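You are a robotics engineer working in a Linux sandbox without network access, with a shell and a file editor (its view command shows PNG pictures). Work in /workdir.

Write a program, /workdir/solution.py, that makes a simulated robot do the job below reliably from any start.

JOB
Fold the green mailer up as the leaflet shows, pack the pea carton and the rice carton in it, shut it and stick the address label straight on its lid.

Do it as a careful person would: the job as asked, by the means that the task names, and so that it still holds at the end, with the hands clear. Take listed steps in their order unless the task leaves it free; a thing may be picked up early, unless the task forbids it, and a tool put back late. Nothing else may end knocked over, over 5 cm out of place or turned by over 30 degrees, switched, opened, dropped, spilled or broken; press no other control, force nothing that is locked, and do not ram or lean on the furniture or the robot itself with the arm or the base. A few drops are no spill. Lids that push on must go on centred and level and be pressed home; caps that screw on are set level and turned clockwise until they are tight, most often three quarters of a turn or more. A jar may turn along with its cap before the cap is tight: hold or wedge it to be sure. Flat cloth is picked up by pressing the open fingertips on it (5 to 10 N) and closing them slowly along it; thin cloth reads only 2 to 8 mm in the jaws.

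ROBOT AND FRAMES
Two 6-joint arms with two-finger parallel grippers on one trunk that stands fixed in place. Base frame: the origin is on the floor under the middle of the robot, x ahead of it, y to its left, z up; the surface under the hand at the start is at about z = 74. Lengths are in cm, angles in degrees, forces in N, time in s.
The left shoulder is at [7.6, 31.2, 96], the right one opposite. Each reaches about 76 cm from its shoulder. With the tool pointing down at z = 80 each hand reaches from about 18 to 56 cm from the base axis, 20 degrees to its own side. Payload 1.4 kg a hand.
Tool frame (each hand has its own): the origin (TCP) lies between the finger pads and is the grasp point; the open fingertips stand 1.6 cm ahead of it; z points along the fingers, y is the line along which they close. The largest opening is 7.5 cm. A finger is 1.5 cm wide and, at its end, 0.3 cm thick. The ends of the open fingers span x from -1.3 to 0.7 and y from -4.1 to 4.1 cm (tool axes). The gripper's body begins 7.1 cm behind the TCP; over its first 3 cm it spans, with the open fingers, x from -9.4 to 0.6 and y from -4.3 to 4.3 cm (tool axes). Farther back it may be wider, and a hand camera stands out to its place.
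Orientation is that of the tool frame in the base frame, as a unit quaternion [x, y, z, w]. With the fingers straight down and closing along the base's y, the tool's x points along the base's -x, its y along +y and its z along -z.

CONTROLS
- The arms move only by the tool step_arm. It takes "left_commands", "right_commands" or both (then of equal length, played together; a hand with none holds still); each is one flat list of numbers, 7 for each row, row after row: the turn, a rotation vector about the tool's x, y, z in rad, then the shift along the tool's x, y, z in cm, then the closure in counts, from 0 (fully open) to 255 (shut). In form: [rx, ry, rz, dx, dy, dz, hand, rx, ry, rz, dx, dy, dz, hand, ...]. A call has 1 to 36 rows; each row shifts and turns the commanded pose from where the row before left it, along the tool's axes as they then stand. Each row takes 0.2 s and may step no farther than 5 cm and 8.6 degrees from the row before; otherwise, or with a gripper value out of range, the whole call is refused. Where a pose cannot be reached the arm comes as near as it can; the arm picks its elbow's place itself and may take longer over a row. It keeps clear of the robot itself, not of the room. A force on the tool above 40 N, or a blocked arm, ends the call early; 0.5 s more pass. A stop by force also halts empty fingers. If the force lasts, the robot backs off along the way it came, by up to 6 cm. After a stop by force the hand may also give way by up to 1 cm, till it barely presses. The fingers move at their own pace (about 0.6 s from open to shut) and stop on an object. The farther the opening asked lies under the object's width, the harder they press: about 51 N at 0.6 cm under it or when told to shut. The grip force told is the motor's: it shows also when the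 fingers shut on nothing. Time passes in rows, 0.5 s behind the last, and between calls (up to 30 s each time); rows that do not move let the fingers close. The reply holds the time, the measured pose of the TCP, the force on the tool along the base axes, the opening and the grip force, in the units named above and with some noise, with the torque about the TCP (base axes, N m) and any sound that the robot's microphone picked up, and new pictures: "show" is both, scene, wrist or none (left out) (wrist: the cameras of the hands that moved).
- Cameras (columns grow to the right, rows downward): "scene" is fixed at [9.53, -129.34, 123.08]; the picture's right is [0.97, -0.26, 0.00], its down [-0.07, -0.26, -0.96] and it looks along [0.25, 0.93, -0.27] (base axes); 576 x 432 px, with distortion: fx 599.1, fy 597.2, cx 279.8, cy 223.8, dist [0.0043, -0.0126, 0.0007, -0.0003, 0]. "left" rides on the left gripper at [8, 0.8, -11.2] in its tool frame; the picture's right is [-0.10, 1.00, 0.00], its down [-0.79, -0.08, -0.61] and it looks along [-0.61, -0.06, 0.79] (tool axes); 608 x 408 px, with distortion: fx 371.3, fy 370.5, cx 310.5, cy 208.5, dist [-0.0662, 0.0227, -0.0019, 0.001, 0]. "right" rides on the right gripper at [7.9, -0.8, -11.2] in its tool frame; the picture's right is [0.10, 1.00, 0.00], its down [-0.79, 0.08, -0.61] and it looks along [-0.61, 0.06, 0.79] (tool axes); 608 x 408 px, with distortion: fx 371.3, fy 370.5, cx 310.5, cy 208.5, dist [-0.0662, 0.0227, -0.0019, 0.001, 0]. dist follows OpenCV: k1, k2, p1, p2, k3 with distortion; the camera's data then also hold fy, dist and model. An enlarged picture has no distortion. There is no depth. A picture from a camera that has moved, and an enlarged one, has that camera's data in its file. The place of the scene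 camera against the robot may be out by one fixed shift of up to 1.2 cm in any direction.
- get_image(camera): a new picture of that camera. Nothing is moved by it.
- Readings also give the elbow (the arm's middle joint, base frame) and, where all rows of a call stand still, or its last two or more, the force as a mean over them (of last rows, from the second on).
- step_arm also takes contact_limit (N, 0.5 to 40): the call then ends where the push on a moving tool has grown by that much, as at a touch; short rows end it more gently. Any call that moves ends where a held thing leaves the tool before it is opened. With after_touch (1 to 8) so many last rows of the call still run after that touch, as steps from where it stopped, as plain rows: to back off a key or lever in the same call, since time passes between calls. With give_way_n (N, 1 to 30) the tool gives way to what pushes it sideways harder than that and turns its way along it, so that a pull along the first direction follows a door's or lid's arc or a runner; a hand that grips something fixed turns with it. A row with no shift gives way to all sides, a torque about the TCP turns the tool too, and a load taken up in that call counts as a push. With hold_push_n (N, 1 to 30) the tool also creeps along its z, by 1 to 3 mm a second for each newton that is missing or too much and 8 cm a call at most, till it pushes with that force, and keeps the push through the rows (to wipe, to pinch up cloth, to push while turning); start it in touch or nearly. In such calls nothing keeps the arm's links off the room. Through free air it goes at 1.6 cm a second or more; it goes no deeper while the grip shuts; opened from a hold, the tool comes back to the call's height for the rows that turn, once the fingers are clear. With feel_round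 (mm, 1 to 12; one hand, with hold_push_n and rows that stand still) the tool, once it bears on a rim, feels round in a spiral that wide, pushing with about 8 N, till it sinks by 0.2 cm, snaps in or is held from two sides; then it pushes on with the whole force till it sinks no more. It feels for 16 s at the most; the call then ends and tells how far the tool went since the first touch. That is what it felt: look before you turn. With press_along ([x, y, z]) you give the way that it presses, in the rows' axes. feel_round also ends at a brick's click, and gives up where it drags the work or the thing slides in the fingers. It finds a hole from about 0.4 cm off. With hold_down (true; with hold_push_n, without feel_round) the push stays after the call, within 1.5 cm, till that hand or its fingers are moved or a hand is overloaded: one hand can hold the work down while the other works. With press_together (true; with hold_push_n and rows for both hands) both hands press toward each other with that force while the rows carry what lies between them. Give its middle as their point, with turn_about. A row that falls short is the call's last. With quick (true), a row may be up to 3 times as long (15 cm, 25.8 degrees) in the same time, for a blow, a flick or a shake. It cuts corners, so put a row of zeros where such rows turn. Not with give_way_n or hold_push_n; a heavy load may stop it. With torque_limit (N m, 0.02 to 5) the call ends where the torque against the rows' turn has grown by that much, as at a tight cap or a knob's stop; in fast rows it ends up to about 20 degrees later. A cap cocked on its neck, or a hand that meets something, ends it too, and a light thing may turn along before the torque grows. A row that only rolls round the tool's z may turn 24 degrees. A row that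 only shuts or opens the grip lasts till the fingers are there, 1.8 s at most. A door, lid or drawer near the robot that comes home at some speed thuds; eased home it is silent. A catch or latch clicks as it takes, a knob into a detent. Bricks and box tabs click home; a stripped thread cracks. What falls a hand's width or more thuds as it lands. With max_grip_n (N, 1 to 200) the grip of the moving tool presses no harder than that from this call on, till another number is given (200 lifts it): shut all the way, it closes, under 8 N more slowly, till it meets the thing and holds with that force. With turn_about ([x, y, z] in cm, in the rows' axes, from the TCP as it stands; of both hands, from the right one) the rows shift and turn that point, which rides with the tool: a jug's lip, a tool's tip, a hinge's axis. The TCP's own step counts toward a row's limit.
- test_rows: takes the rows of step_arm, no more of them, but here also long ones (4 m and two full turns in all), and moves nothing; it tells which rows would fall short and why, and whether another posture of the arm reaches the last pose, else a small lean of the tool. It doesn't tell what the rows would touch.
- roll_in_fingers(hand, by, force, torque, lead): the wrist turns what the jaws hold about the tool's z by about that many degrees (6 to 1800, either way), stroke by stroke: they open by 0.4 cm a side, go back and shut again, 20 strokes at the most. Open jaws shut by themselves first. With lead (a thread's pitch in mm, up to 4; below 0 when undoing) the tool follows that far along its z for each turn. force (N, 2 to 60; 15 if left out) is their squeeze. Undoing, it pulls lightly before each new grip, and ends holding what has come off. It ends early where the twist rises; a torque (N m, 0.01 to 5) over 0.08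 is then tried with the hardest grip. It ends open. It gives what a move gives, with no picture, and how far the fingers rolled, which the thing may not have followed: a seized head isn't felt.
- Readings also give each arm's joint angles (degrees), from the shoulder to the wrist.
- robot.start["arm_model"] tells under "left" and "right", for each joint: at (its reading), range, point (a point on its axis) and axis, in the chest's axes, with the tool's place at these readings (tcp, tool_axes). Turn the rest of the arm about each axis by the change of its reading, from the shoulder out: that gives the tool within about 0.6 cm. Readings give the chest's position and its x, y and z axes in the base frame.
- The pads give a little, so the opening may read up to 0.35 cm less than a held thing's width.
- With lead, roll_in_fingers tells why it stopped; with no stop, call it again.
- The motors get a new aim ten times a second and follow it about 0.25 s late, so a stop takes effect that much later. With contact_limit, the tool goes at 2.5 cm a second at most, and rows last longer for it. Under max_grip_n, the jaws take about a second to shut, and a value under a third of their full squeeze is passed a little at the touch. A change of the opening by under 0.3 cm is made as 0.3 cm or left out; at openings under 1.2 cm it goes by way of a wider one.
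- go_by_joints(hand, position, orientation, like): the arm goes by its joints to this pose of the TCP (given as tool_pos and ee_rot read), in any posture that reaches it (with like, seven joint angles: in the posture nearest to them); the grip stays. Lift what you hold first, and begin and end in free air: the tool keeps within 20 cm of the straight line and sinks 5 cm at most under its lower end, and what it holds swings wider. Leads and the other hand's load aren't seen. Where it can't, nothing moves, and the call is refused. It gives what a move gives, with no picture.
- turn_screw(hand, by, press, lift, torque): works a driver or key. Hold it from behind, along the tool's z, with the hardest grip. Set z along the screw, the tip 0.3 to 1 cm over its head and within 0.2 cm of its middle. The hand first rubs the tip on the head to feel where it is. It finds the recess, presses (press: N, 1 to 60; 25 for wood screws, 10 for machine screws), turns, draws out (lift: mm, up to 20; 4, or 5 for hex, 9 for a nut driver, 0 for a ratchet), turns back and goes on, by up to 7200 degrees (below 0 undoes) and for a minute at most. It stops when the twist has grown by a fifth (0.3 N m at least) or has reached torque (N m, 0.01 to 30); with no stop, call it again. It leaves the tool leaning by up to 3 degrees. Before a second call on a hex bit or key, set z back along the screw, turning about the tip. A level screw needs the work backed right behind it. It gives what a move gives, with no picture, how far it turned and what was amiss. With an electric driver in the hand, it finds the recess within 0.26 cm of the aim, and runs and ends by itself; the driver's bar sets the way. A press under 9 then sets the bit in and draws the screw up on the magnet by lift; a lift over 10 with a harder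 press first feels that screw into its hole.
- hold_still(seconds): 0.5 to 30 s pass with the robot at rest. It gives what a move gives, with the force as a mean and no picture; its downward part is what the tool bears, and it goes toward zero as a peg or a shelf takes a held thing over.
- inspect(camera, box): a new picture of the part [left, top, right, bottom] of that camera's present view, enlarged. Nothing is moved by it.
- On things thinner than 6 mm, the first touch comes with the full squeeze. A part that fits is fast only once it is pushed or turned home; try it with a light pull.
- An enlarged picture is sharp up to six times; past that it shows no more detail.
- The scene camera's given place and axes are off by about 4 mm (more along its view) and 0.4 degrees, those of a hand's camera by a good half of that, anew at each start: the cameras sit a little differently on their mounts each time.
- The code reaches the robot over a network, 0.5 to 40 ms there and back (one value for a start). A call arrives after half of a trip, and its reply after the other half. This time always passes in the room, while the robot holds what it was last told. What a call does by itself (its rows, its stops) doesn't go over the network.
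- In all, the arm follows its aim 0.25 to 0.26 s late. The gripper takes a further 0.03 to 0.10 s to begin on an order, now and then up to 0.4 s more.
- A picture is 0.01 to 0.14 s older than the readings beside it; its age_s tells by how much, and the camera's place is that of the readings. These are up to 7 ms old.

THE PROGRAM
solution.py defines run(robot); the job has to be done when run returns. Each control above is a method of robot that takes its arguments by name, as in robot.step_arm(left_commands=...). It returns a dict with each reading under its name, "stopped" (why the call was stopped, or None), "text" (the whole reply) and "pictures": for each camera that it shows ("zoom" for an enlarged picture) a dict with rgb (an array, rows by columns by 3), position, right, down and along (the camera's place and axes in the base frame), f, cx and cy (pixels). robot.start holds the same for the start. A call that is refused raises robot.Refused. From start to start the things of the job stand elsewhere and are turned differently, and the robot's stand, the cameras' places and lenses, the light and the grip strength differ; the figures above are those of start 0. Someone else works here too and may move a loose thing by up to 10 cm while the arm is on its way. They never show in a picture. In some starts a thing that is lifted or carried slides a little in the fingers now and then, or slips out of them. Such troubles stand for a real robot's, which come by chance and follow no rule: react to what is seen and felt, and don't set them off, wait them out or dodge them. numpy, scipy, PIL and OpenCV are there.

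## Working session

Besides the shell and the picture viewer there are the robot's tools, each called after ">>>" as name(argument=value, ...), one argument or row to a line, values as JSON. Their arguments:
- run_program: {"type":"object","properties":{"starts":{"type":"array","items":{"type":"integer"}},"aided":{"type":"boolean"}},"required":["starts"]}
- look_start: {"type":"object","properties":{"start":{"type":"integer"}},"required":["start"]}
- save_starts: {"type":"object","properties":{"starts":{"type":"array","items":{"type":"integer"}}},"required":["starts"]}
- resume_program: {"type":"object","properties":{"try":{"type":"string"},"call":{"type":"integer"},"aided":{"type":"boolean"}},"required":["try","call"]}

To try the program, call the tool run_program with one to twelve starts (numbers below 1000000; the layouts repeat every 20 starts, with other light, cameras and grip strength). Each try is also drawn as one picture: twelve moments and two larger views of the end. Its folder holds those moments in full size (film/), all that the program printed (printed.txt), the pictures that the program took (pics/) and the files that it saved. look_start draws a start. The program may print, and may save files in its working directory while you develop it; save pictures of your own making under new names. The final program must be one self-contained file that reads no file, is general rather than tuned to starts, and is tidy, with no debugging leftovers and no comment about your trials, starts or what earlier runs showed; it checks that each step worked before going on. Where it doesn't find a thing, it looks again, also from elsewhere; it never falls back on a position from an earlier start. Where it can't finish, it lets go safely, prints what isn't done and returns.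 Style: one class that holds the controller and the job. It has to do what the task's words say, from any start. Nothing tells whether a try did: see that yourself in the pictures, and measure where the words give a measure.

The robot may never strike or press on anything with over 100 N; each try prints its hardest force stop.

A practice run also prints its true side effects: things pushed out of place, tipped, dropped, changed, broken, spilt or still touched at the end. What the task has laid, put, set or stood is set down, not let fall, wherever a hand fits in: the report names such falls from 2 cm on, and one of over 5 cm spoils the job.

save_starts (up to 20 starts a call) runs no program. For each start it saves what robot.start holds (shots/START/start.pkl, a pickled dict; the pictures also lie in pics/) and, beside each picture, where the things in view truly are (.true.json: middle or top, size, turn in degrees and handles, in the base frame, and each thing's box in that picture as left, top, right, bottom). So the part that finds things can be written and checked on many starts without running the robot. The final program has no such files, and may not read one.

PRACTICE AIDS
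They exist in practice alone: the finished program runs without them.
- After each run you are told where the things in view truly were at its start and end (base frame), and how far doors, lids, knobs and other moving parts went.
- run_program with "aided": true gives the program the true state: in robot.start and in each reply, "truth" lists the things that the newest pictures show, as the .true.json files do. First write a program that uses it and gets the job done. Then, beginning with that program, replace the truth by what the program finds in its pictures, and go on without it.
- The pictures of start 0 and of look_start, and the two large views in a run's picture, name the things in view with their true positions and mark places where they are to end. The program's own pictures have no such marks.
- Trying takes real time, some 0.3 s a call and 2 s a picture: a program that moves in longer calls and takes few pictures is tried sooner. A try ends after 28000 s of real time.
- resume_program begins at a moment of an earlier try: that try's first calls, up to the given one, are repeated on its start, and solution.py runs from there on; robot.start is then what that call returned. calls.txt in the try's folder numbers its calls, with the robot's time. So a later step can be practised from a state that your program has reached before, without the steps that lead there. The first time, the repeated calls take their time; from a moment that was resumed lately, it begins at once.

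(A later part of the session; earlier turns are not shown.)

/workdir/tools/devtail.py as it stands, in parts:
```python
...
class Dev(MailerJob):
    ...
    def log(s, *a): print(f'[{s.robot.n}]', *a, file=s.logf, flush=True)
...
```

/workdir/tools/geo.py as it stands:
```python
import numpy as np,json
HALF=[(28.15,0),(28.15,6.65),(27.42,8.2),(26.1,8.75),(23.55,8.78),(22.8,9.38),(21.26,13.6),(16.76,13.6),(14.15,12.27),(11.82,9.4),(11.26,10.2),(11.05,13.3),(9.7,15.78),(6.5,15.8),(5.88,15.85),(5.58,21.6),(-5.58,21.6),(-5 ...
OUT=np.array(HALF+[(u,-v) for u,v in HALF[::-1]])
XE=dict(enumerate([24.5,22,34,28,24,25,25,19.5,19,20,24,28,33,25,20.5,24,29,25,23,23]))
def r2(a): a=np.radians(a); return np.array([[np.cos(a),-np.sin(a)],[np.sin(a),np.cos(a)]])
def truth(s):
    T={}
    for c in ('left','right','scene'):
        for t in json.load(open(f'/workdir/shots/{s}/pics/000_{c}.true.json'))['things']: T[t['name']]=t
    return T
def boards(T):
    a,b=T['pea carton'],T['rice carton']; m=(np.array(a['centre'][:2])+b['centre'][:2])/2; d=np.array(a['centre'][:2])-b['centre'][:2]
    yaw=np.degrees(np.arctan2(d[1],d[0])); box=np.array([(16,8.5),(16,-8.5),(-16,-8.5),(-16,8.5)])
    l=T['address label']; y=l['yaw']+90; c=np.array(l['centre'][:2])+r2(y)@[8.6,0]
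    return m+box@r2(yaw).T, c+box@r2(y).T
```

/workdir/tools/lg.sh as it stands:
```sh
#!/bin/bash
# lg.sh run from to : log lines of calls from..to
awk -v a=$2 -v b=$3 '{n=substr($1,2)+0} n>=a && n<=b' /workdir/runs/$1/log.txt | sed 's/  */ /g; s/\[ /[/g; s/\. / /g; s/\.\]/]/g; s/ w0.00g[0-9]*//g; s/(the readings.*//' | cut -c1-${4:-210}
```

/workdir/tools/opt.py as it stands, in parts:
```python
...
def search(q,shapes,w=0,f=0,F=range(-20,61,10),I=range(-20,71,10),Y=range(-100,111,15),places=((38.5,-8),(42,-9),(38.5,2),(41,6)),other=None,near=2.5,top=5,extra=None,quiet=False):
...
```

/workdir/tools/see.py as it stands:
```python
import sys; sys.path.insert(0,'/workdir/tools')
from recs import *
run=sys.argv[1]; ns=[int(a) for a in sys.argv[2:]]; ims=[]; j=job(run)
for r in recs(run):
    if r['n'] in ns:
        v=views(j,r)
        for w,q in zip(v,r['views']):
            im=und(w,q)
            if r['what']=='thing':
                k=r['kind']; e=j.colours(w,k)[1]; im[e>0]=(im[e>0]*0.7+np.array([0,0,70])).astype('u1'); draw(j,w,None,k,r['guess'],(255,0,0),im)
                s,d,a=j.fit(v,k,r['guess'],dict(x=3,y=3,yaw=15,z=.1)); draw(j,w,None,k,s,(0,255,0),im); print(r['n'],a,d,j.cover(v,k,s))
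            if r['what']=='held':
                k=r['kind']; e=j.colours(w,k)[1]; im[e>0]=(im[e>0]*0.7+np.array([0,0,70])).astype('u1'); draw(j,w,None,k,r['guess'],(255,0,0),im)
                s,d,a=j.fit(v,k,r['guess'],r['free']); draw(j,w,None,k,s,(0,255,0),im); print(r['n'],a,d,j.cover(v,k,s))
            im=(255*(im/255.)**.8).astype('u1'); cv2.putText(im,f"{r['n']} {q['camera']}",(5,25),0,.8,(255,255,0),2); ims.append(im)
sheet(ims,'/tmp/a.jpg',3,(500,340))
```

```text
truly, at the end (base frame, cm): green mailer middle [43.8, -4.7, 74.1], turned -90.0 degrees; pea carton middle [43.7, -8.2, 75.7], turned 0.0 degrees; green mailer inside top [44.2, -4.7, 74.3], turned -90.0 degrees; rice carton middle [43.8, -0.4, 75.7], turned 179.0 degrees; address label middle [48.2, -39.6, 82.4], turned -85.0 degrees; green mailer right inner wall middle [43.9, -23.7, 74.2], turned to 0.2 degrees (shut 90.0, open 0.0); green mailer left inner wall middle [43.7, 14.2, 74.2], turned to 0.2 degrees (shut 90.0, open 0.0); green mailer right wall top middle [43.8, -20.7, 74.2], turned to -0.2 degrees (shut 90.0, open 0.0); green mailer left wall top middle [43.7, 11.2, 74.2], turned to -0.2 degrees (shut 90.0, open 0.0); green mailer right outer wall middle [43.8, -17.7, 74.2], turned to 0.1 degrees (shut 90.0, open 0.0); green mailer left outer wall middle [43.7, 8.3, 74.2], turned to 0.0 degrees (shut 90.0, open 0.0); green mailer right front ear middle [35.1, -17.5, 74.2], turned to 0.0 degrees (shut 90.0, open 0.0); green mailer left front ear middle [35.0, 7.9, 74.2], turned to 0.0 degrees (shut 90.0, open 0.0); green mailer right back ear middle [52.5, -17.4, 74.2], turned to 0.0 degrees (shut 90.0, open 0.0); green mailer left back ear middle [52.4, 8.0, 74.2], turned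 to 0.1 degrees (shut 90.0, open 0.0); label feeder middle [51.8, -39.3, 78.6], turned -85.0 degrees
truly, parts that move: green mailer right front ear turns from 90 (shut) to 0 (open) degrees: -0 at the start, -0 to -0 on the way, 0 at the end; green mailer right wall top turns from 90 (shut) to 0 (open) degrees: 0 at the start, -0.2 to 0 on the way, -0.2 at the end; green mailer right outer wall turns from 90 (shut) to 0 (open) degrees: 0 at the start, 0 to 0.1 on the way, 0.1 at the end; green mailer right inner wall turns from 90 (shut) to 0 (open) degrees: 0 at the start, 0 to 0.2 on the way, 0.2 at the end; green mailer front wall turns from 90 (shut) to 0 (open) degrees: 0 at the start, 0 to 0.2 on the way, 0.2 at the end; green mailer right back ear turns from 90 (shut) to 0 (open) degrees: 0 at the start, 0 to 0 on the way, 0 at the end; green mailer back wall turns from 90 (shut) to 0 (open) degrees: -0 at the start, -0 to -0 on the way, 0 at the end; green mailer right lid wing turns from 90 (shut) to 0 (open) degrees: 0 at the start, 0 to 0 on the way, 0 at the end
FAILED place_blank 0 53

start 352: the program ran to its end; ended at 167 s after 129 calls; force stops 0; side effects: none; picture: runs/123_start352/film.png
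truly, at the start (base frame, cm): green mailer middle [47.8, -8.0, 74.1], turned -114.0 degrees; pea carton middle [52.0, 28.8, 76.3], turned -85.0 degrees; green mailer inside top [48.2, -8.2, 74.3], turned -114.0 degrees; rice carton middle [63.0, 29.1, 76.3], turned -92.0 degrees; address label middle [48.2, -39.6, 82.4], turned -85.0 degrees; green mailer right front ear middle [34.8, -16.1, 74.1], turned to -0.0 degrees (shut 90.0, open 0.0); green mailer right wall top middle [41.4, -22.6, 74.1], turned to 0.0 degrees (shut 90.0, open 0.0); green mailer right outer wall middle [42.6, -19.9, 74.1], turned to 0.0 degrees (shut 90.0, open 0.0); green mailer right inner wall middle [40.2, -25.3, 74.1], turned to 0.0 degrees (shut 90.0, open 0.0); green mailer front wall middle [39.8, -4.5, 74.1], turned to 0.0 degrees (shut 90.0, open 0.0); green mailer right back ear middle [50.6, -23.1, 74.1], turned to 0.0 degrees (shut 90.0, open 0.0); green mailer back wall middle [55.9, -11.6, 74.1], turned to -0.0 degrees (shut 90.0, open 0.0); label feeder middle [51.8, -39.3, 78.6], turned -85.0 degrees; green mailer right lid wing middle [59.5, -25.3, 74.1], turned to 0.0 degrees (shut 90.0, open 0.0); green mailer left front ear middle [45.0, 7.1, 74.1], turned to -0.0 degrees (shut 90.0, open 0.0); green mailer lid middle [63.8, -15.1, 74.1], turned to -0.0 degrees (shut 90.0, open 0.0)
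truly, at the end (base frame, cm): green mailer middle [43.7, -4.6, 74.2], turned -90.0 degrees; pea carton middle [54.8, 31.9, 76.3], turned -109.0 degrees; green mailer inside top [44.1, -4.6, 74.3], turned -90.0 degrees; rice carton middle [59.0, 27.4, 76.3], turned -109.0 degrees; address label middle [48.2, -39.6, 82.4], turned -85.0 degrees; green mailer left inner wall middle [43.7, 14.3, 74.2], turned to 0.2 degrees (shut 90.0, open 0.0); green mailer right inner wall middle [43.7, -23.5, 74.2], turned to 0.2 degrees (shut 90.0, open 0.0); green mailer left wall top middle [43.7, 11.4, 74.2], turned to -0.2 degrees (shut 90.0, open 0.0); green mailer right wall top middle [43.7, -20.6, 74.2], turned to -0.2 degrees (shut 90.0, open 0.0); green mailer left outer wall middle [43.7, 8.4, 74.2], turned to -0.0 degrees (shut 90.0, open 0.0); green mailer right outer wall middle [43.7, -17.6, 74.2], turned to 0.0 degrees (shut 90.0, open 0.0); green mailer left front ear middle [35.0, 8.1, 74.2], turned to 0.0 degrees (shut 90.0, open 0.0); green mailer right front ear middle [35.0, -17.3, 74.2], turned to 0.1 degrees (shut 90.0, open 0.0); green mailer left back ear middle [52.3, 8.1, 74.2], turned to 0.1 degrees (shut 90.0, open 0.0); green mailer right back ear middle [52.4, -17.3, 74.2], turned to 0.0 degrees (shut 90.0, open 0.0); label feeder middle [51.8, -39.3, 78.6], turned -85.0 degrees
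truly, parts that move: green mailer right front ear turns from 90 (shut) to 0 (open) degrees: -0 at the start, -0 to 0.1 on the way, 0.1 at the end; green mailer right wall top turns from 90 (shut) to 0 (open) degrees: 0 at the start, -0.2 to 0 on the way, -0.2 at the end; green mailer right outer wall turns from 90 (shut) to 0 (open) degrees: 0 at the start, 0 to 0 on the way, 0 at the end; green mailer right inner wall turns from 90 (shut) to 0 (open) degrees: 0 at the start, 0 to 0.3 on the way, 0.2 at the end; green mailer front wall turns from 90 (shut) to 0 (open) degrees: 0 at the start, 0 to 0.2 on the way, 0.2 at the end; green mailer right back ear turns from 90 (shut) to 0 (open) degrees: 0 at the start, 0 to 0 on the way, 0 at the end; green mailer back wall turns from 90 (shut) to 0 (open) degrees: -0 at the start, -0 to -0 on the way, -0 at the end; green mailer right lid wing turns from 90 (shut) to 0 (open) degrees: 0 at the start, 0 to 0 on the way, 0 at the end
FAILED place_blank 0 53
FAILED pack p 0 80
FAILED pack p 1 102
FAILED pack p 2 127
Not finished: the pea carton is not packed (the step failed each time); the steps after that are not done.

start 372: the program ran to its end; ended at 142 s after 112 calls; force stops 0; side effects: none; picture: runs/123_start372/film.png
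truly, at the start (base frame, cm): green mailer middle [47.8, -8.0, 74.1], turned -114.0 degrees; pea carton middle [52.0, 28.8, 76.3], turned -85.0 degrees; green mailer inside top [48.2, -8.2, 74.3], turned -114.0 degrees; rice carton middle [63.0, 29.1, 76.3], turned -92.0 degrees; address label middle [48.2, -39.6, 82.4], turned -85.0 degrees; green mailer left front ear middle [45.0, 7.1, 74.1], turned to -0.0 degrees (shut 90.0, open 0.0); green mailer front wall middle [39.8, -4.5, 74.1], turned to 0.0 degrees (shut 90.0, open 0.0); green mailer left outer wall middle [53.1, 3.9, 74.1], turned to 0.0 degrees (shut 90.0, open 0.0); green mailer left wall top middle [54.3, 6.6, 74.1], turned to 0.0 degrees (shut 90.0, open 0.0); green mailer left inner wall middle [55.5, 9.3, 74.1], turned to 0.0 degrees (shut 90.0, open 0.0); green mailer right front ear middle [34.8, -16.1, 74.1], turned to -0.0 degrees (shut 90.0, open 0.0); label feeder middle [51.8, -39.3, 78.6], turned -85.0 degrees; green mailer right inner wall middle [40.2, -25.3, 74.1], turned to 0.0 degrees (shut 90.0, open 0.0); green mailer left back ear middle [60.9, 0.1, 74.1], turned to 0.0 degrees (shut 90.0, open 0.0); green mailer right outer wall middle [42.6, -19.9, 74.1], turned to 0.0 degrees (shut 90.0, open 0.0); green mailer back wall middle [55.9, -11.6, 74.1], turned to -0.0 degrees (shut 90.0, open 0.0)
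truly, at the end (base frame, cm): green mailer middle [43.5, -4.8, 74.1], turned -91.0 degrees; pea carton middle [43.3, -8.2, 75.7], turned -1.0 degrees; green mailer inside top [43.9, -4.8, 74.3], turned -91.0 degrees; rice carton middle [43.3, -0.4, 75.7], turned 179.0 degrees; address label middle [48.2, -39.6, 82.4], turned -85.0 degrees; green mailer left inner wall middle [43.7, 14.1, 74.2], turned to 0.2 degrees (shut 90.0, open 0.0); green mailer left wall top middle [43.7, 11.2, 74.2], turned to -0.2 degrees (shut 90.0, open 0.0); green mailer right inner wall middle [43.3, -23.7, 74.2], turned to 0.3 degrees (shut 90.0, open 0.0); green mailer right wall top middle [43.3, -20.8, 74.2], turned to -0.3 degrees (shut 90.0, open 0.0); green mailer left outer wall middle [43.6, 8.2, 74.2], turned to 0.2 degrees (shut 90.0, open 0.0); green mailer right outer wall middle [43.3, -17.8, 74.2], turned to 0.0 degrees (shut 90.0, open 0.0); green mailer left front ear middle [34.9, 8.0, 74.2], turned to 0.0 degrees (shut 90.0, open 0.0); green mailer right front ear middle [34.7, -17.4, 74.2], turned to 0.0 degrees (shut 90.0, open 0.0); green mailer left back ear middle [52.3, 7.8, 74.2], turned to 0.0 degrees (shut 90.0, open 0.0); green mailer right back ear middle [52.0, -17.6, 74.2], turned to 0.1 degrees (shut 90.0, open 0.0); label feeder middle [51.8, -39.3, 78.6], turned -85.0 degrees
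truly, parts that move: green mailer left front ear turns from 90 (shut) to 0 (open) degrees: -0 at the start, -0 to -0 on the way, 0 at the end; green mailer front wall turns from 90 (shut) to 0 (open) degrees: 0 at the start, 0 to 0.2 on the way, 0.2 at the end; green mailer left outer wall turns from 90 (shut) to 0 (open) degrees: 0 at the start, 0 to 0.2 on the way, 0.2 at the end; green mailer left wall top turns from 90 (shut) to 0 (open) degrees: 0 at the start, -0.2 to 0 on the way, -0.2 at the end; green mailer left inner wall turns from 90 (shut) to 0 (open) degrees: 0 at the start, 0 to 0.3 on the way, 0.2 at the end; green mailer right front ear turns from 90 (shut) to 0 (open) degrees: -0 at the start, -0 to -0 on the way, 0 at the end; green mailer right inner wall turns from 90 (shut) to 0 (open) degrees: 0 at the start, 0 to 0.3 on the way, 0.3 at the end; green mailer left back ear turns from 90 (shut) to 0 (open) degrees: 0 at the start, 0 to 0 on the way, 0 at the end
FAILED place_blank 0 53

start 316: the program ran to its end; ended at 123 s after 96 calls; force stops 0; side effects: none; picture: runs/123_start316/film.png
truly, at the start (base frame, cm): green mailer middle [42.4, -5.3, 74.1], turned -112.0 degrees; pea carton middle [46.8, 26.4, 76.3], turned -91.0 degrees; green mailer inside top [42.8, -5.5, 74.3], turned -112.0 degrees; rice carton middle [57.8, 25.7, 76.3], turned -98.0 degrees; address label middle [42.6, -47.6, 82.4], turned -83.0 degrees; green mailer right front ear middle [29.6, -13.8, 74.1], turned to -0.0 degrees (shut 90.0, open 0.0); green mailer right outer wall middle [37.5, -17.4, 74.1], turned to 0.0 degrees (shut 90.0, open 0.0); green mailer right wall top middle [36.4, -20.1, 74.1], turned to 0.0 degrees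 (shut 90.0, open 0.0); green mailer right inner wall middle [35.3, -22.9, 74.1], turned to 0.0 degrees (shut 90.0, open 0.0); green mailer front wall middle [34.3, -2.0, 74.1], turned to 0.0 degrees (shut 90.0, open 0.0); green mailer right back ear middle [45.7, -20.4, 74.1], turned to 0.0 degrees (shut 90.0, open 0.0); green mailer back wall middle [50.6, -8.7, 74.1], turned to -0.0 degrees (shut 90.0, open 0.0); green mailer left front ear middle [39.2, 9.7, 74.1], turned to -0.0 degrees (shut 90.0, open 0.0); green mailer right lid wing middle [54.6, -22.3, 74.1], turned to 0.0 degrees (shut 90.0, open 0.0); green mailer left outer wall middle [47.4, 6.7, 74.1], turned to 0.0 degrees (shut 90.0, open 0.0); green mailer lid middle [58.6, -12.0, 74.1], turned to -0.0 degrees (shut 90.0, open 0.0)
truly, at the end (base frame, cm): green mailer middle [39.9, -6.6, 74.1], turned -93.0 degrees; pea carton middle [39.6, -10.2, 75.7], turned -3.0 degrees; green mailer inside top [40.3, -6.7, 74.3], turned -93.0 degrees; rice carton middle [39.8, -2.5, 75.7], turned 177.0 degrees; address label middle [42.6, -47.6, 82.4], turned -83.0 degrees; green mailer right inner wall middle [39.0, -25.5, 74.2], turned to 0.2 degrees (shut 90.0, open 0.0); green mailer right wall top middle [39.2, -22.6, 74.2], turned to -0.2 degrees (shut 90.0, open 0.0); green mailer left inner wall middle [40.8, 12.3, 74.2], turned to 0.2 degrees (shut 90.0, open 0.0); green mailer left wall top middle [40.6, 9.3, 74.2], turned to -0.2 degrees (shut 90.0, open 0.0); green mailer right outer wall middle [39.3, -19.6, 74.2], turned to 0.1 degrees (shut 90.0, open 0.0); green mailer right front ear middle [30.7, -18.9, 74.2], turned to 0.0 degrees (shut 90.0, open 0.0); green mailer left outer wall middle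 [40.5, 6.4, 74.2], turned to 0.1 degrees (shut 90.0, open 0.0); green mailer left front ear middle [31.8, 6.5, 74.2], turned to 0.0 degrees (shut 90.0, open 0.0); green mailer right back ear middle [48.0, -19.7, 74.2], turned to 0.0 degrees (shut 90.0, open 0.0); green mailer left back ear middle [49.2, 5.7, 74.2], turned to 0.0 degrees (shut 90.0, open 0.0); green mailer front wall middle [31.1, -6.2, 74.2], turned to 0.1 degrees (shut 90.0, open 0.0)
truly, parts that move: green mailer right front ear turns from 90 (shut) to 0 (open) degrees: -0 at the start, -0 to -0 on the way, 0 at the end; green mailer right outer wall turns from 90 (shut) to 0 (open) degrees: 0 at the start, 0 to 0.1 on the way, 0.1 at the end; green mailer right wall top turns from 90 (shut) to 0 (open) degrees: 0 at the start, -0.2 to 0 on the way, -0.2 at the end; green mailer right inner wall turns from 90 (shut) to 0 (open) degrees: 0 at the start, 0 to 0.2 on the way, 0.2 at the end; green mailer front wall turns from 90 (shut) to 0 (open) degrees: 0 at the start, 0 to 0.1 on the way, 0.1 at the end; green mailer right back ear turns from 90 (shut) to 0 (open) degrees: 0 at the start, 0 to 0 on the way, 0 at the end; green mailer back wall turns from 90 (shut) to 0 (open) degrees: -0 at the start, -0 to -0 on the way, 0 at the end; green mailer left front ear turns from 90 (shut) to 0 (open) degrees: -0 at the start, -0 to -0 on the way, 0 at the end

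start 336: the program ran to its end; ended at 133 s after 110 calls; force stops 0; side effects: none; picture: runs/123_start336/film.png
truly, at the start (base frame, cm): green mailer middle [42.4, -5.4, 74.1], turned -112.0 degrees; pea carton middle [46.8, 26.4, 76.3], turned -91.0 degrees; green mailer inside top [42.8, -5.5, 74.3], turned -112.0 degrees; rice carton middle [57.8, 25.7, 76.3], turned -98.0 degrees; address label middle [42.6, -47.6, 82.4], turned -83.0 degrees; green mailer left front ear middle [39.2, 9.7, 74.1], turned to -0.0 degrees (shut 90.0, open 0.0); green mailer right front ear middle [29.6, -13.8, 74.1], turned to -0.0 degrees (shut 90.0, open 0.0); green mailer right outer wall middle [37.5, -17.4, 74.1], turned to 0.0 degrees (shut 90.0, open 0.0); green mailer front wall middle [34.3, -2.0, 74.1], turned to 0.0 degrees (shut 90.0, open 0.0); green mailer right wall top middle [36.4, -20.2, 74.1], turned to 0.0 degrees (shut 90.0, open 0.0); green mailer right inner wall middle [35.3, -22.9, 74.1], turned to 0.0 degrees (shut 90.0, open 0.0); green mailer left outer wall middle [47.4, 6.7, 74.1], turned to 0.0 degrees (shut 90.0, open 0.0); green mailer left wall top middle [48.5, 9.4, 74.1], turned to 0.0 degrees (shut 90.0, open 0.0); green mailer left inner wall middle [49.6, 12.1, 74.1], turned to 0.0 degrees (shut 90.0, open 0.0); green mailer right back ear middle [45.7, -20.4, 74.1], turned to 0.0 degrees (shut 90.0, open 0.0); green mailer back wall middle [50.6, -8.7, 74.1], turned to -0.0 degrees (shut 90.0, open 0.0)
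truly, at the end (base frame, cm): green mailer middle [38.6, -7.1, 74.1], turned -90.0 degrees; pea carton middle [38.8, -10.9, 75.7], turned -1.0 degrees; green mailer inside top [39.0, -7.1, 74.3], turned -90.0 degrees; rice carton middle [38.6, -3.0, 75.7], turned 179.0 degrees; address label middle [42.6, -47.6, 82.4], turned -83.0 degrees; green mailer right inner wall middle [38.5, -26.0, 74.2], turned to 0.2 degrees (shut 90.0, open 0.0); green mailer left inner wall middle [38.7, 11.8, 74.2], turned to 0.1 degrees (shut 90.0, open 0.0); green mailer right wall top middle [38.5, -23.1, 74.2], turned to -0.2 degrees (shut 90.0, open 0.0); green mailer left wall top middle [38.6, 8.9, 74.2], turned to -0.1 degrees (shut 90.0, open 0.0); green mailer right outer wall middle [38.5, -20.1, 74.2], turned to 0.3 degrees (shut 90.0, open 0.0); green mailer left outer wall middle [38.6, 5.9, 74.2], turned to 0.0 degrees (shut 90.0, open 0.0); green mailer left front ear middle [29.9, 5.6, 74.2], turned to 0.0 degrees (shut 90.0, open 0.0); green mailer right front ear middle [29.8, -19.8, 74.2], turned to 0.1 degrees (shut 90.0, open 0.0); green mailer right back ear middle [47.2, -19.9, 74.2], turned to 0.1 degrees (shut 90.0, open 0.0); green mailer left back ear middle [47.3, 5.5, 74.2], turned to 0.2 degrees (shut 90.0, open 0.0); green mailer front wall middle [29.8, -7.1, 74.2], turned to 0.1 degrees (shut 90.0, open 0.0)
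truly, parts that move: green mailer left front ear turns from 90 (shut) to 0 (open) degrees: -0 at the start, -0 to -0 on the way, 0 at the end; green mailer right front ear turns from 90 (shut) to 0 (open) degrees: -0 at the start, -0 to 0.1 on the way, 0.1 at the end; green mailer right outer wall turns from 90 (shut) to 0 (open) degrees: 0 at the start, 0 to 0.3 on the way, 0.3 at the end; green mailer front wall turns from 90 (shut) to 0 (open) degrees: 0 at the start, 0 to 0.1 on the way, 0.1 at the end; green mailer right wall top turns from 90 (shut) to 0 (open) degrees: 0 at the start, -0.2 to 0 on the way, -0.2 at the end; green mailer right inner wall turns from 90 (shut) to 0 (open) degrees: 0 at the start, 0 to 0.3 on the way, 0.2 at the end; green mailer left outer wall turns from 90 (shut) to 0 (open) degrees: 0 at the start, 0 to 0 on the way, 0 at the end; green mailer left wall top turns from 90 (shut) to 0 (open) degrees: 0 at the start, -0.2 to 0 on the way, -0.1 at the end
FAILED place_blank 0 51
```

```bash
cd /workdir; tools/lg.sh 123_start352 60 130 230 | grep -v "park.both\|LOOK"; echo; for r in 302 322 312 316; do echo == $r; grep "draw_nearer\|pick_carton\|THING rice" runs/123_start$r/log.txt | tail -9 | sed 's/  */ /g' | cut -c1-190; done
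```

```text
[60] drag L[42.5 -13.5 0.1] d[-0.4 0.1 -0.2] F[6 3 10] a1 R[44.6 -22.4 0.1] d[0.6 0.5 -0.2] F[-9 -3 13] a1 
[61] drag L[42.7 -13.7 14.3] d[0.2 -0.1 -0 ] F[-4 -3 -3] a1 R[44.7 -22.5 14.3] d[0 -0.1 0 ] F[3 0 -2] a0 
[65] DONE place_blank | 43.7 -4.6 0
[65] STEP 8 pack p 0 t 64.4 real 114
[66] pack L[-3 -26 18.8] d[0 -0 -0.2] F[3 1 1] w7.45g0 a0 R[-4 -25 17] d[-0 0 -0] F[1 1 0] w7.45g0 a0 >> y=-4.6 yaw=0
[67] look_down_at L[0.1 -8.9 21.9] d[0.1 0.1 0.1] F[0 -4 -2] w7.45g0 a0 
[68] THING pea err [0.07 0.25 -0.03] 0.1 true [52.0, 28.8, 76.3] -85.0 0 {}
[69] come_over L[-1.6 -0.1 6.9] d[-0.1 -0.1 -0.1] F[-1 -1 1] w7.45g0 a0 >> pea [53.8, 30.2, 76.3]-83.0/0
[70] THING pea err [-2.37 -1.7 -0.04] -2.8 true [54.6, 30.8, 76.3] -83.0 0 {}
[71] pick_carton L[-1 -0.1 4.2] d[-0 -0.1 2.2] F[-3 -2 11] w7.42g0 a0 >> pea [56.1, 31.8, 76.3]-82.0/0
[72] pick_carton L[-0.7 -1.3 4.2] d[0.3 -1.3 2.2] F[-1 2 8] a4 
[73] pick_carton L[-2.7 -0.1 14.9] d[0.3 -0.1 -0.1] F[-1 -7 0] w7.45g0 a1 >> pea [58.6, 31.5, 76.3]-81.0/0 rice[64.5, 29.3, 76.3]-84.0/0
[74] pack L[-2.7 -0.1 16.2] d[0 -0 -0.2] F[0 0 -2] w7.45g0 a0 
[80] FAILED pack p | 43.7 -4.6 0
[80] STEP 8 pack p 1 t 86.6 real 146
[83] pack L[-2.9 -26 18.8] d[0.1 -0 -0.2] F[4 2 0] w7.45g0 a0 R[-3.9 -24.9 17.1] d[0.1 0.1 0.1] F[-1 -1 0] w7.45g0 a1 
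[84] look_down_at L[0.1 -8.9 21.8] d[0.1 0.1 0 ] F[-1 -2 -1] w7.45g0 a1 
[85] THING pea err [0.09 0.33 -0.03] 0.4 true [58.6, 31.5, 76.3] -81.0 0 {}
[86] come_over L[-1.6 0 7.1] d[-0.1 0 0.1] F[-5 0 1] w7.45g0 a0 
[87] THING pea err [0.26 0.3 -0.07] 0.2 true [58.6, 31.5, 76.3] -81.0 0 {}
[88] draw_nearer L[-2.3 -0.1 9.2] d[0.2 -0.1 0.2] F[0 -1 -2] w4.97g0 a1 >> pea [53.0, 31.1, 76.3]-89.0/0 rice[58.5, 28.3, 76.3]-89.0/0
[89] look_down_at L[0.1 -8.9 21.7] d[0.1 0.1 -0.1] F[0 0 -2] w7.45g0 a0 
[90] THING pea err [0.09 0.28 -0.02] -0.4 true [53.0, 31.1, 76.3] -89.0 0 {}
[91] come_over L[-1.5 0.2 7.1] d[-0 0.2 0.1] F[0 0 0] w7.45g0 a0 
[92] THING pea err [-0.04 0.42 -0.04] -0.1 true [53.0, 31.1, 76.3] -89.0 0 {}
[93] pick_carton L[-0.8 0.2 4.3] d[0.2 0.2 2.3] F[-1 0 10] w7.43g0 a1 
[94] pick_carton L[-0.5 0.1 4.3] d[0.5 0.1 2.3] F[-3 4 11] a2 >> pea [55.6, 31.4, 76.3]-92.0/0 rice[61.0, 28.2, 76.3]-93.0/0
[95] pick_carton L[-2.7 0 15 ] d[0.3 0 -0 ] F[2 -8 -2] w7.49g0 a1 >> pea [56.8, 31.5, 76.3]-95.0/0 rice[61.9, 28.0, 76.3]-95.0/0
[96] pack L[-2.6 0.1 16.7] d[0.1 0.1 0.3] F[2 -8 -2] w7.49g0 a1 
[102] FAILED pack p | 43.7 -4.6 0
[102] STEP 8 pack p 2 t 125.1 real 200
[105] pack L[-2.8 -26.1 18.9] d[0.2 -0.1 -0.1] F[3 1 0] w7.49g0 a0 R[-4 -24.9 17.1] d[0 0.1 0.1] F[1 0 0] w7.45g0 a0 
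[106] look_down_at L[0.2 -9 21.9] d[0.2 0 0.1] F[0 -4 -1] w7.49g0 a0 
[107] THING pea err [-0.24 0.27 0 ] -0.7 true [56.8, 31.5, 76.3] -95.0 0 {}
[108] come_over L[-1.4 -0.1 7 ] d[0.1 -0.1 0 ] F[-1 -1 1] w7.49g0 a0 
[109] THING pea err [0.06 -0.05 -0.04] 0.3 true [56.8, 31.5, 76.3] -95.0 0 {}
[110] draw_nearer L[-2.2 0.1 9.2] d[0.3 0.1 0.2] F[-1 0 -3] w4.99g0 a1 >> pea [51.5, 32.5, 76.3]-105.0/0 rice[55.9, 28.1, 76.3]-105.0/0
[111] look_down_at L[0.1 -4.4 21.8] d[0.1 0.1 0 ] F[0 -5 -2] w7.49g0 a0 
[113] THING pea err [-0.19 0.27 0.02] -1.0 true [51.5, 32.5, 76.3] -105.0 0 {}
[114] come_over L[-1.3 0.1 7 ] d[0.2 0.1 0 ] F[0 0 1] w7.49g0 a0 
[115] THING pea err [0.03 0.35 -0.02] -0.3 true [51.5, 32.5, 76.3] -105.0 0 {}
[116] pick_carton L[-0.4 0.9 4.1] d[0.6 0.9 2.1] F[-1 -2 10] w7.47g0 a2 >> rice[56.8, 28.2, 76.3]-106.0/0
[117] pick_carton L[0 0.6 4.3] d[1 0.6 2.3] F[-1 0 10] a3 >> pea [54.7, 32.0, 76.3]-109.0/0 rice[59.0, 27.5, 76.3]-109.0/0
[119] move L[-3.8 -0.7 11.9] d[-0.8 -0.7 -3.1] F[1 3 -2] w7.49g0 a1 
[119] pick_carton L[-3.8 -0.7 11.9] d[-0.8 -0.7 -3.1] F[1 3 -2] w7.49g0 a1 
[120] pack L[-4.6 -1.5 13 ] d[-0.8 -0.8 -3.1] F[0 -1 -1] w7.49g0 a1 
[127] FAILED pack p | 43.7 -4.6 0
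[128] retreat L[-4.6 -19 21.7] d[0 0 0] F[-2 -2 -3] w7.49g0 a0 R[-3.6 -19.3 24.4] d[-0 0 -0] F[-1 0 -2] w7.45g0 a0 
[129] END 167.1

== 302
[100] THING rice err [-0.01 0.31 -0.02] 0.1 true [62.4, 22.2, 76.3] -90.0 0 {}
[103] THING rice err [ 0.42 0.18 -0.04] 0.2 true [62.4, 22.2, 76.3] -90.0 0 {}
[104] draw_nearer L[-2.3 -0. 9. ] d[ 0.2 -0. 0. ] F[ 0 -1 -2] w5.01g0 a0 >> rice[55.3, 21.9, 76.3]-89.0/0
[107] THING rice err [ 0.01 0.13 -0.03] -1.1 true [55.3, 21.9, 76.3] -89.0 0 {}
[110] THING rice err [ 0.28 -0.55 -0.09] -1.0 true [55.3, 21.9, 76.3] -89.0 0 {}
[111] pick_carton L[-0.9 -0.1 2.1] d[ 0.1 -0.1 0.1] F[-1 -1 1] w7.50g0 a0 
[112] pick_carton L[-0.9 0.1 1.8] d[ 0.1 0.1 -0.2] F[-1 2 0] w5.37g21 a0 
[113] pick_carton L[-2. 0.4 8.6] d[-0. 0.4 -1.9] F[ 0 -3 -4] w5.37g21 a2 >> rice[55.3, 22.7, 83.5]-89.0/1
[117] THING rice err [ 0.18 -0.34 -0.59] -0.1 true [43.2, -6.1, 83.9] -3.0 1 {'pitch': np.float64(9.4), 'roll': np.float64(-12.6)}
== 322
[96] THING rice err [-0.15 0.45 -0.02] 0.1 true [62.4, 22.2, 76.3] -90.0 0 {}
[98] THING rice err [ 0.17 0.25 -0.05] 0.3 true [62.4, 22.2, 76.3] -90.0 0 {}
[99] draw_nearer L[-2.3 0. 9.1] d[0.2 0. 0.1] F[-2 -1 -3] w5.01g0 a0 >> rice[55.1, 22.2, 76.3]-90.0/0
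[102] THING rice err [-0.1 0.19 -0.02] -0.5 true [55.1, 22.2, 76.3] -90.0 0 {}
[105] THING rice err [ 0.07 -0.01 -0.06] -1.1 true [55.1, 22.2, 76.3] -90.0 0 {}
[106] pick_carton L[-1. -0.2 1.9] d[ 0. -0.2 -0.1] F[-2 -7 1] w7.50g0 a0 
[107] pick_carton L[-0.9 -0. 1.7] d[ 0.1 -0. -0.3] F[0 5 0] w5.40g21 a0 
[108] pick_carton L[-2. 0.2 9. ] d[ 0. 0.2 -1.5] F[ 1 -2 -3] w5.40g21 a2 >> rice[54.9, 23.0, 83.8]-90.0/1
[112] THING rice err [-0.07 -0.35 -0.23] -0.2 true [44.7, -5.7, 84.1] -1.0 1 {'pitch': np.float64(5.9), 'roll': np.float64(-9.2)}
== 312
[76] THING rice err [-0.09 0.4 -0. ] -0.6 true [63.0, 29.1, 76.3] -92.0 0 {}
[78] THING rice err [ 0.19 0.24 -0.05] -0.4 true [63.0, 29.1, 76.3] -92.0 0 {}
[79] draw_nearer L[-2.3 0.2 9. ] d[0.2 0.2 0. ] F[-1 0 -2] w4.96g0 a0 >> rice[55.4, 29.2, 76.3]-92.0/0
[81] THING rice err [ 0.04 0.34 -0.01] -1.0 true [55.4, 29.2, 76.3] -92.0 0 {}
[84] THING rice err [ 0.12 0.25 -0.07] -0.2 true [55.4, 29.2, 76.3] -92.0 0 {}
[85] pick_carton L[-1. -0. 2.2] d[ 0. -0. 0.2] F[-1 -2 2] w7.46g0 a0 
[86] pick_carton L[-0.9 -0.2 1.8] d[ 0.1 -0.2 -0.2] F[ 0 -1 1] w5.38g23 a0 
[87] pick_carton L[-1.9 -0.1 9.9] d[ 0.1 -0.1 -0.6] F[ 0 -2 -3] w5.38g23 a1 >> rice[55.3, 28.5, 84.3]-92.0/0
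[91] THING rice err [ 0.15 -0.16 -0.2 ] 0.0 true [43.5, -0.8, 84.1] 177.0 0 {'pitch': np.float64(2.8), 'roll': np.float64(-5.7)}
== 316
[74] THING rice err [ 0.49 0.08 -0.06] 0.1 true [57.8, 25.7, 76.3] -98.0 0 {}
[76] THING rice err [ 0.15 -0.03 -0.07] 0.6 true [57.8, 25.7, 76.3] -98.0 0 {}
[77] draw_nearer L[-2.3 -0. 9.1] d[ 0.2 -0. 0.1] F[-1 1 -3] w4.95g0 a0 >> rice[51.0, 26.5, 76.3]-97.0/0
[79] THING rice err [ 0.23 0.06 -0.05] -0.6 true [51.0, 26.5, 76.3] -97.0 0 {}
[81] THING rice err [ 0.21 -0.26 -0.1 ] -0.9 true [51.0, 26.5, 76.3] -97.0 0 {}
[82] pick_carton L[-0.9 0.2 2.2] d[0.1 0.2 0.2] F[-1 0 2] w7.50g0 a0 
[83] pick_carton L[-0.9 -0.1 1.8] d[ 0.1 -0.1 -0.2] F[1 0 0] w5.40g22 a0 
[84] pick_carton L[-1.9 -0.1 10.2] d[ 0.1 -0.1 -0.3] F[ 0 -1 -4] w5.40g21 a1 >> rice[50.9, 25.7, 84.5]-97.0/0
[88] THING rice err [ 0.24 -0.31 -0.6 ] -2.4 true [40.1, -2.7, 84.2] 178.0 0 {'pitch': np.float64(7.4), 'roll': np.float64(-15.4)}
```

```bash
cd /workdir/tools; python3 see.py 123_start352 68 70 85 92 113 115; cd ..; python3 - <<'E'
import glob,re,sys
sys.path.insert(0,'tools')
from geo import truth
import numpy as np
n=0
for f in sorted(glob.glob('runs/*/log.txt')):
    k=int(re.search(r'start(\d+)',f)[1])%20; T=truth(k); L=open(f).read(); got=False
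    if 'pack p' in L: n+=1
    for m in re.finditer(r'\[(\d+)\] THING (pea|rice|label) err (\[.*?\]) \S+ true \[(.*?)\] (\S+)',L):
        c=np.array(eval(m[4])); t=T[{'label':'address label'}.get(m[2],m[2]+' carton')]['centre']; d=np.hypot(*(c-t)[:2])
        if d>1.2 and abs(c[2]-t[2])<1.5 and abs(c[1])>14 and not f.startswith('runs/123'): print(f.split('/')[1],m[1],m[2],m[3],c,t,m[5]); break
print(n)
E
```

```text
68 88 {'x': np.float64(0.23639057570625965), 'y': np.float64(0.2047684666122098), 'yaw': np.float64(0.790813175891545), 'z': np.float64(0.09132576639274971)} [47.53  1.28]
70 33 {'x': np.float64(0.2217931888626646), 'y': np.float64(0.4633048767081963), 'yaw': np.float64(0.885120773964701), 'z': np.float64(0.09980415956158004)} [37.2   0.42]
85 82 {'x': np.float64(0.2580163175555464), 'y': np.float64(0.2195417028722548), 'yaw': np.float64(0.9395668901417508), 'z': np.float64(0.09255388431981018)} [40.57  2.03]
92 82 {'x': np.float64(0.2108509705356224), 'y': np.float64(0.24992799513885125), 'yaw': np.float64(0.6195917805144053), 'z': np.float64(0.08670495497730682)} [37.88  0.72]
113 66 {'x': np.float64(0.24358874137812), 'y': np.float64(0.20804964707450196), 'yaw': np.float64(0.8624191886775341), 'z': np.float64(0.09401353010382006)} [50.36  0.45]
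115 81 {'x': np.float64(0.2249852921426735), 'y': np.float64(0.24873860955147056), 'yaw': np.float64(0.6258892578445796), 'z': np.float64(0.08504461392057795)} [37.67  1.18]
094_start109 206 pea [-0.36  0.19 -0.05] [35.5 31.  76.3] [38.0, 37.3, 76.3] 169.0
101_start113 247 rice [-0.22  0.45  0.03] [42.7 46.  76.3] [38.6, 42.1, 76.3] 133.0
112_start139 227 pea [ 0.02  0.73 -0.  ] [38.2 48.6 76.3] [39.3, 53.1, 76.3] -168.0
115_start142 253 pea [ 0.07  0.24 -0.01] [51.9 24.5 76.3] [51.5, 21.0, 76.3] -84.0
115_start157 227 pea [1.55 0.53 0.02] [35.9 24.7 76.3] [37.9, 25.3, 76.3] -80.0
117_start169 254 pea [-0.43  0.19  0.01] [35.1 34.2 76.3] [38.0, 37.3, 76.3] 166.0
120_start222 294 pea [ 0.07  0.4  -0.02] [51.4 24.6 76.3] [51.5, 21.0, 76.3] -81.0
82
```

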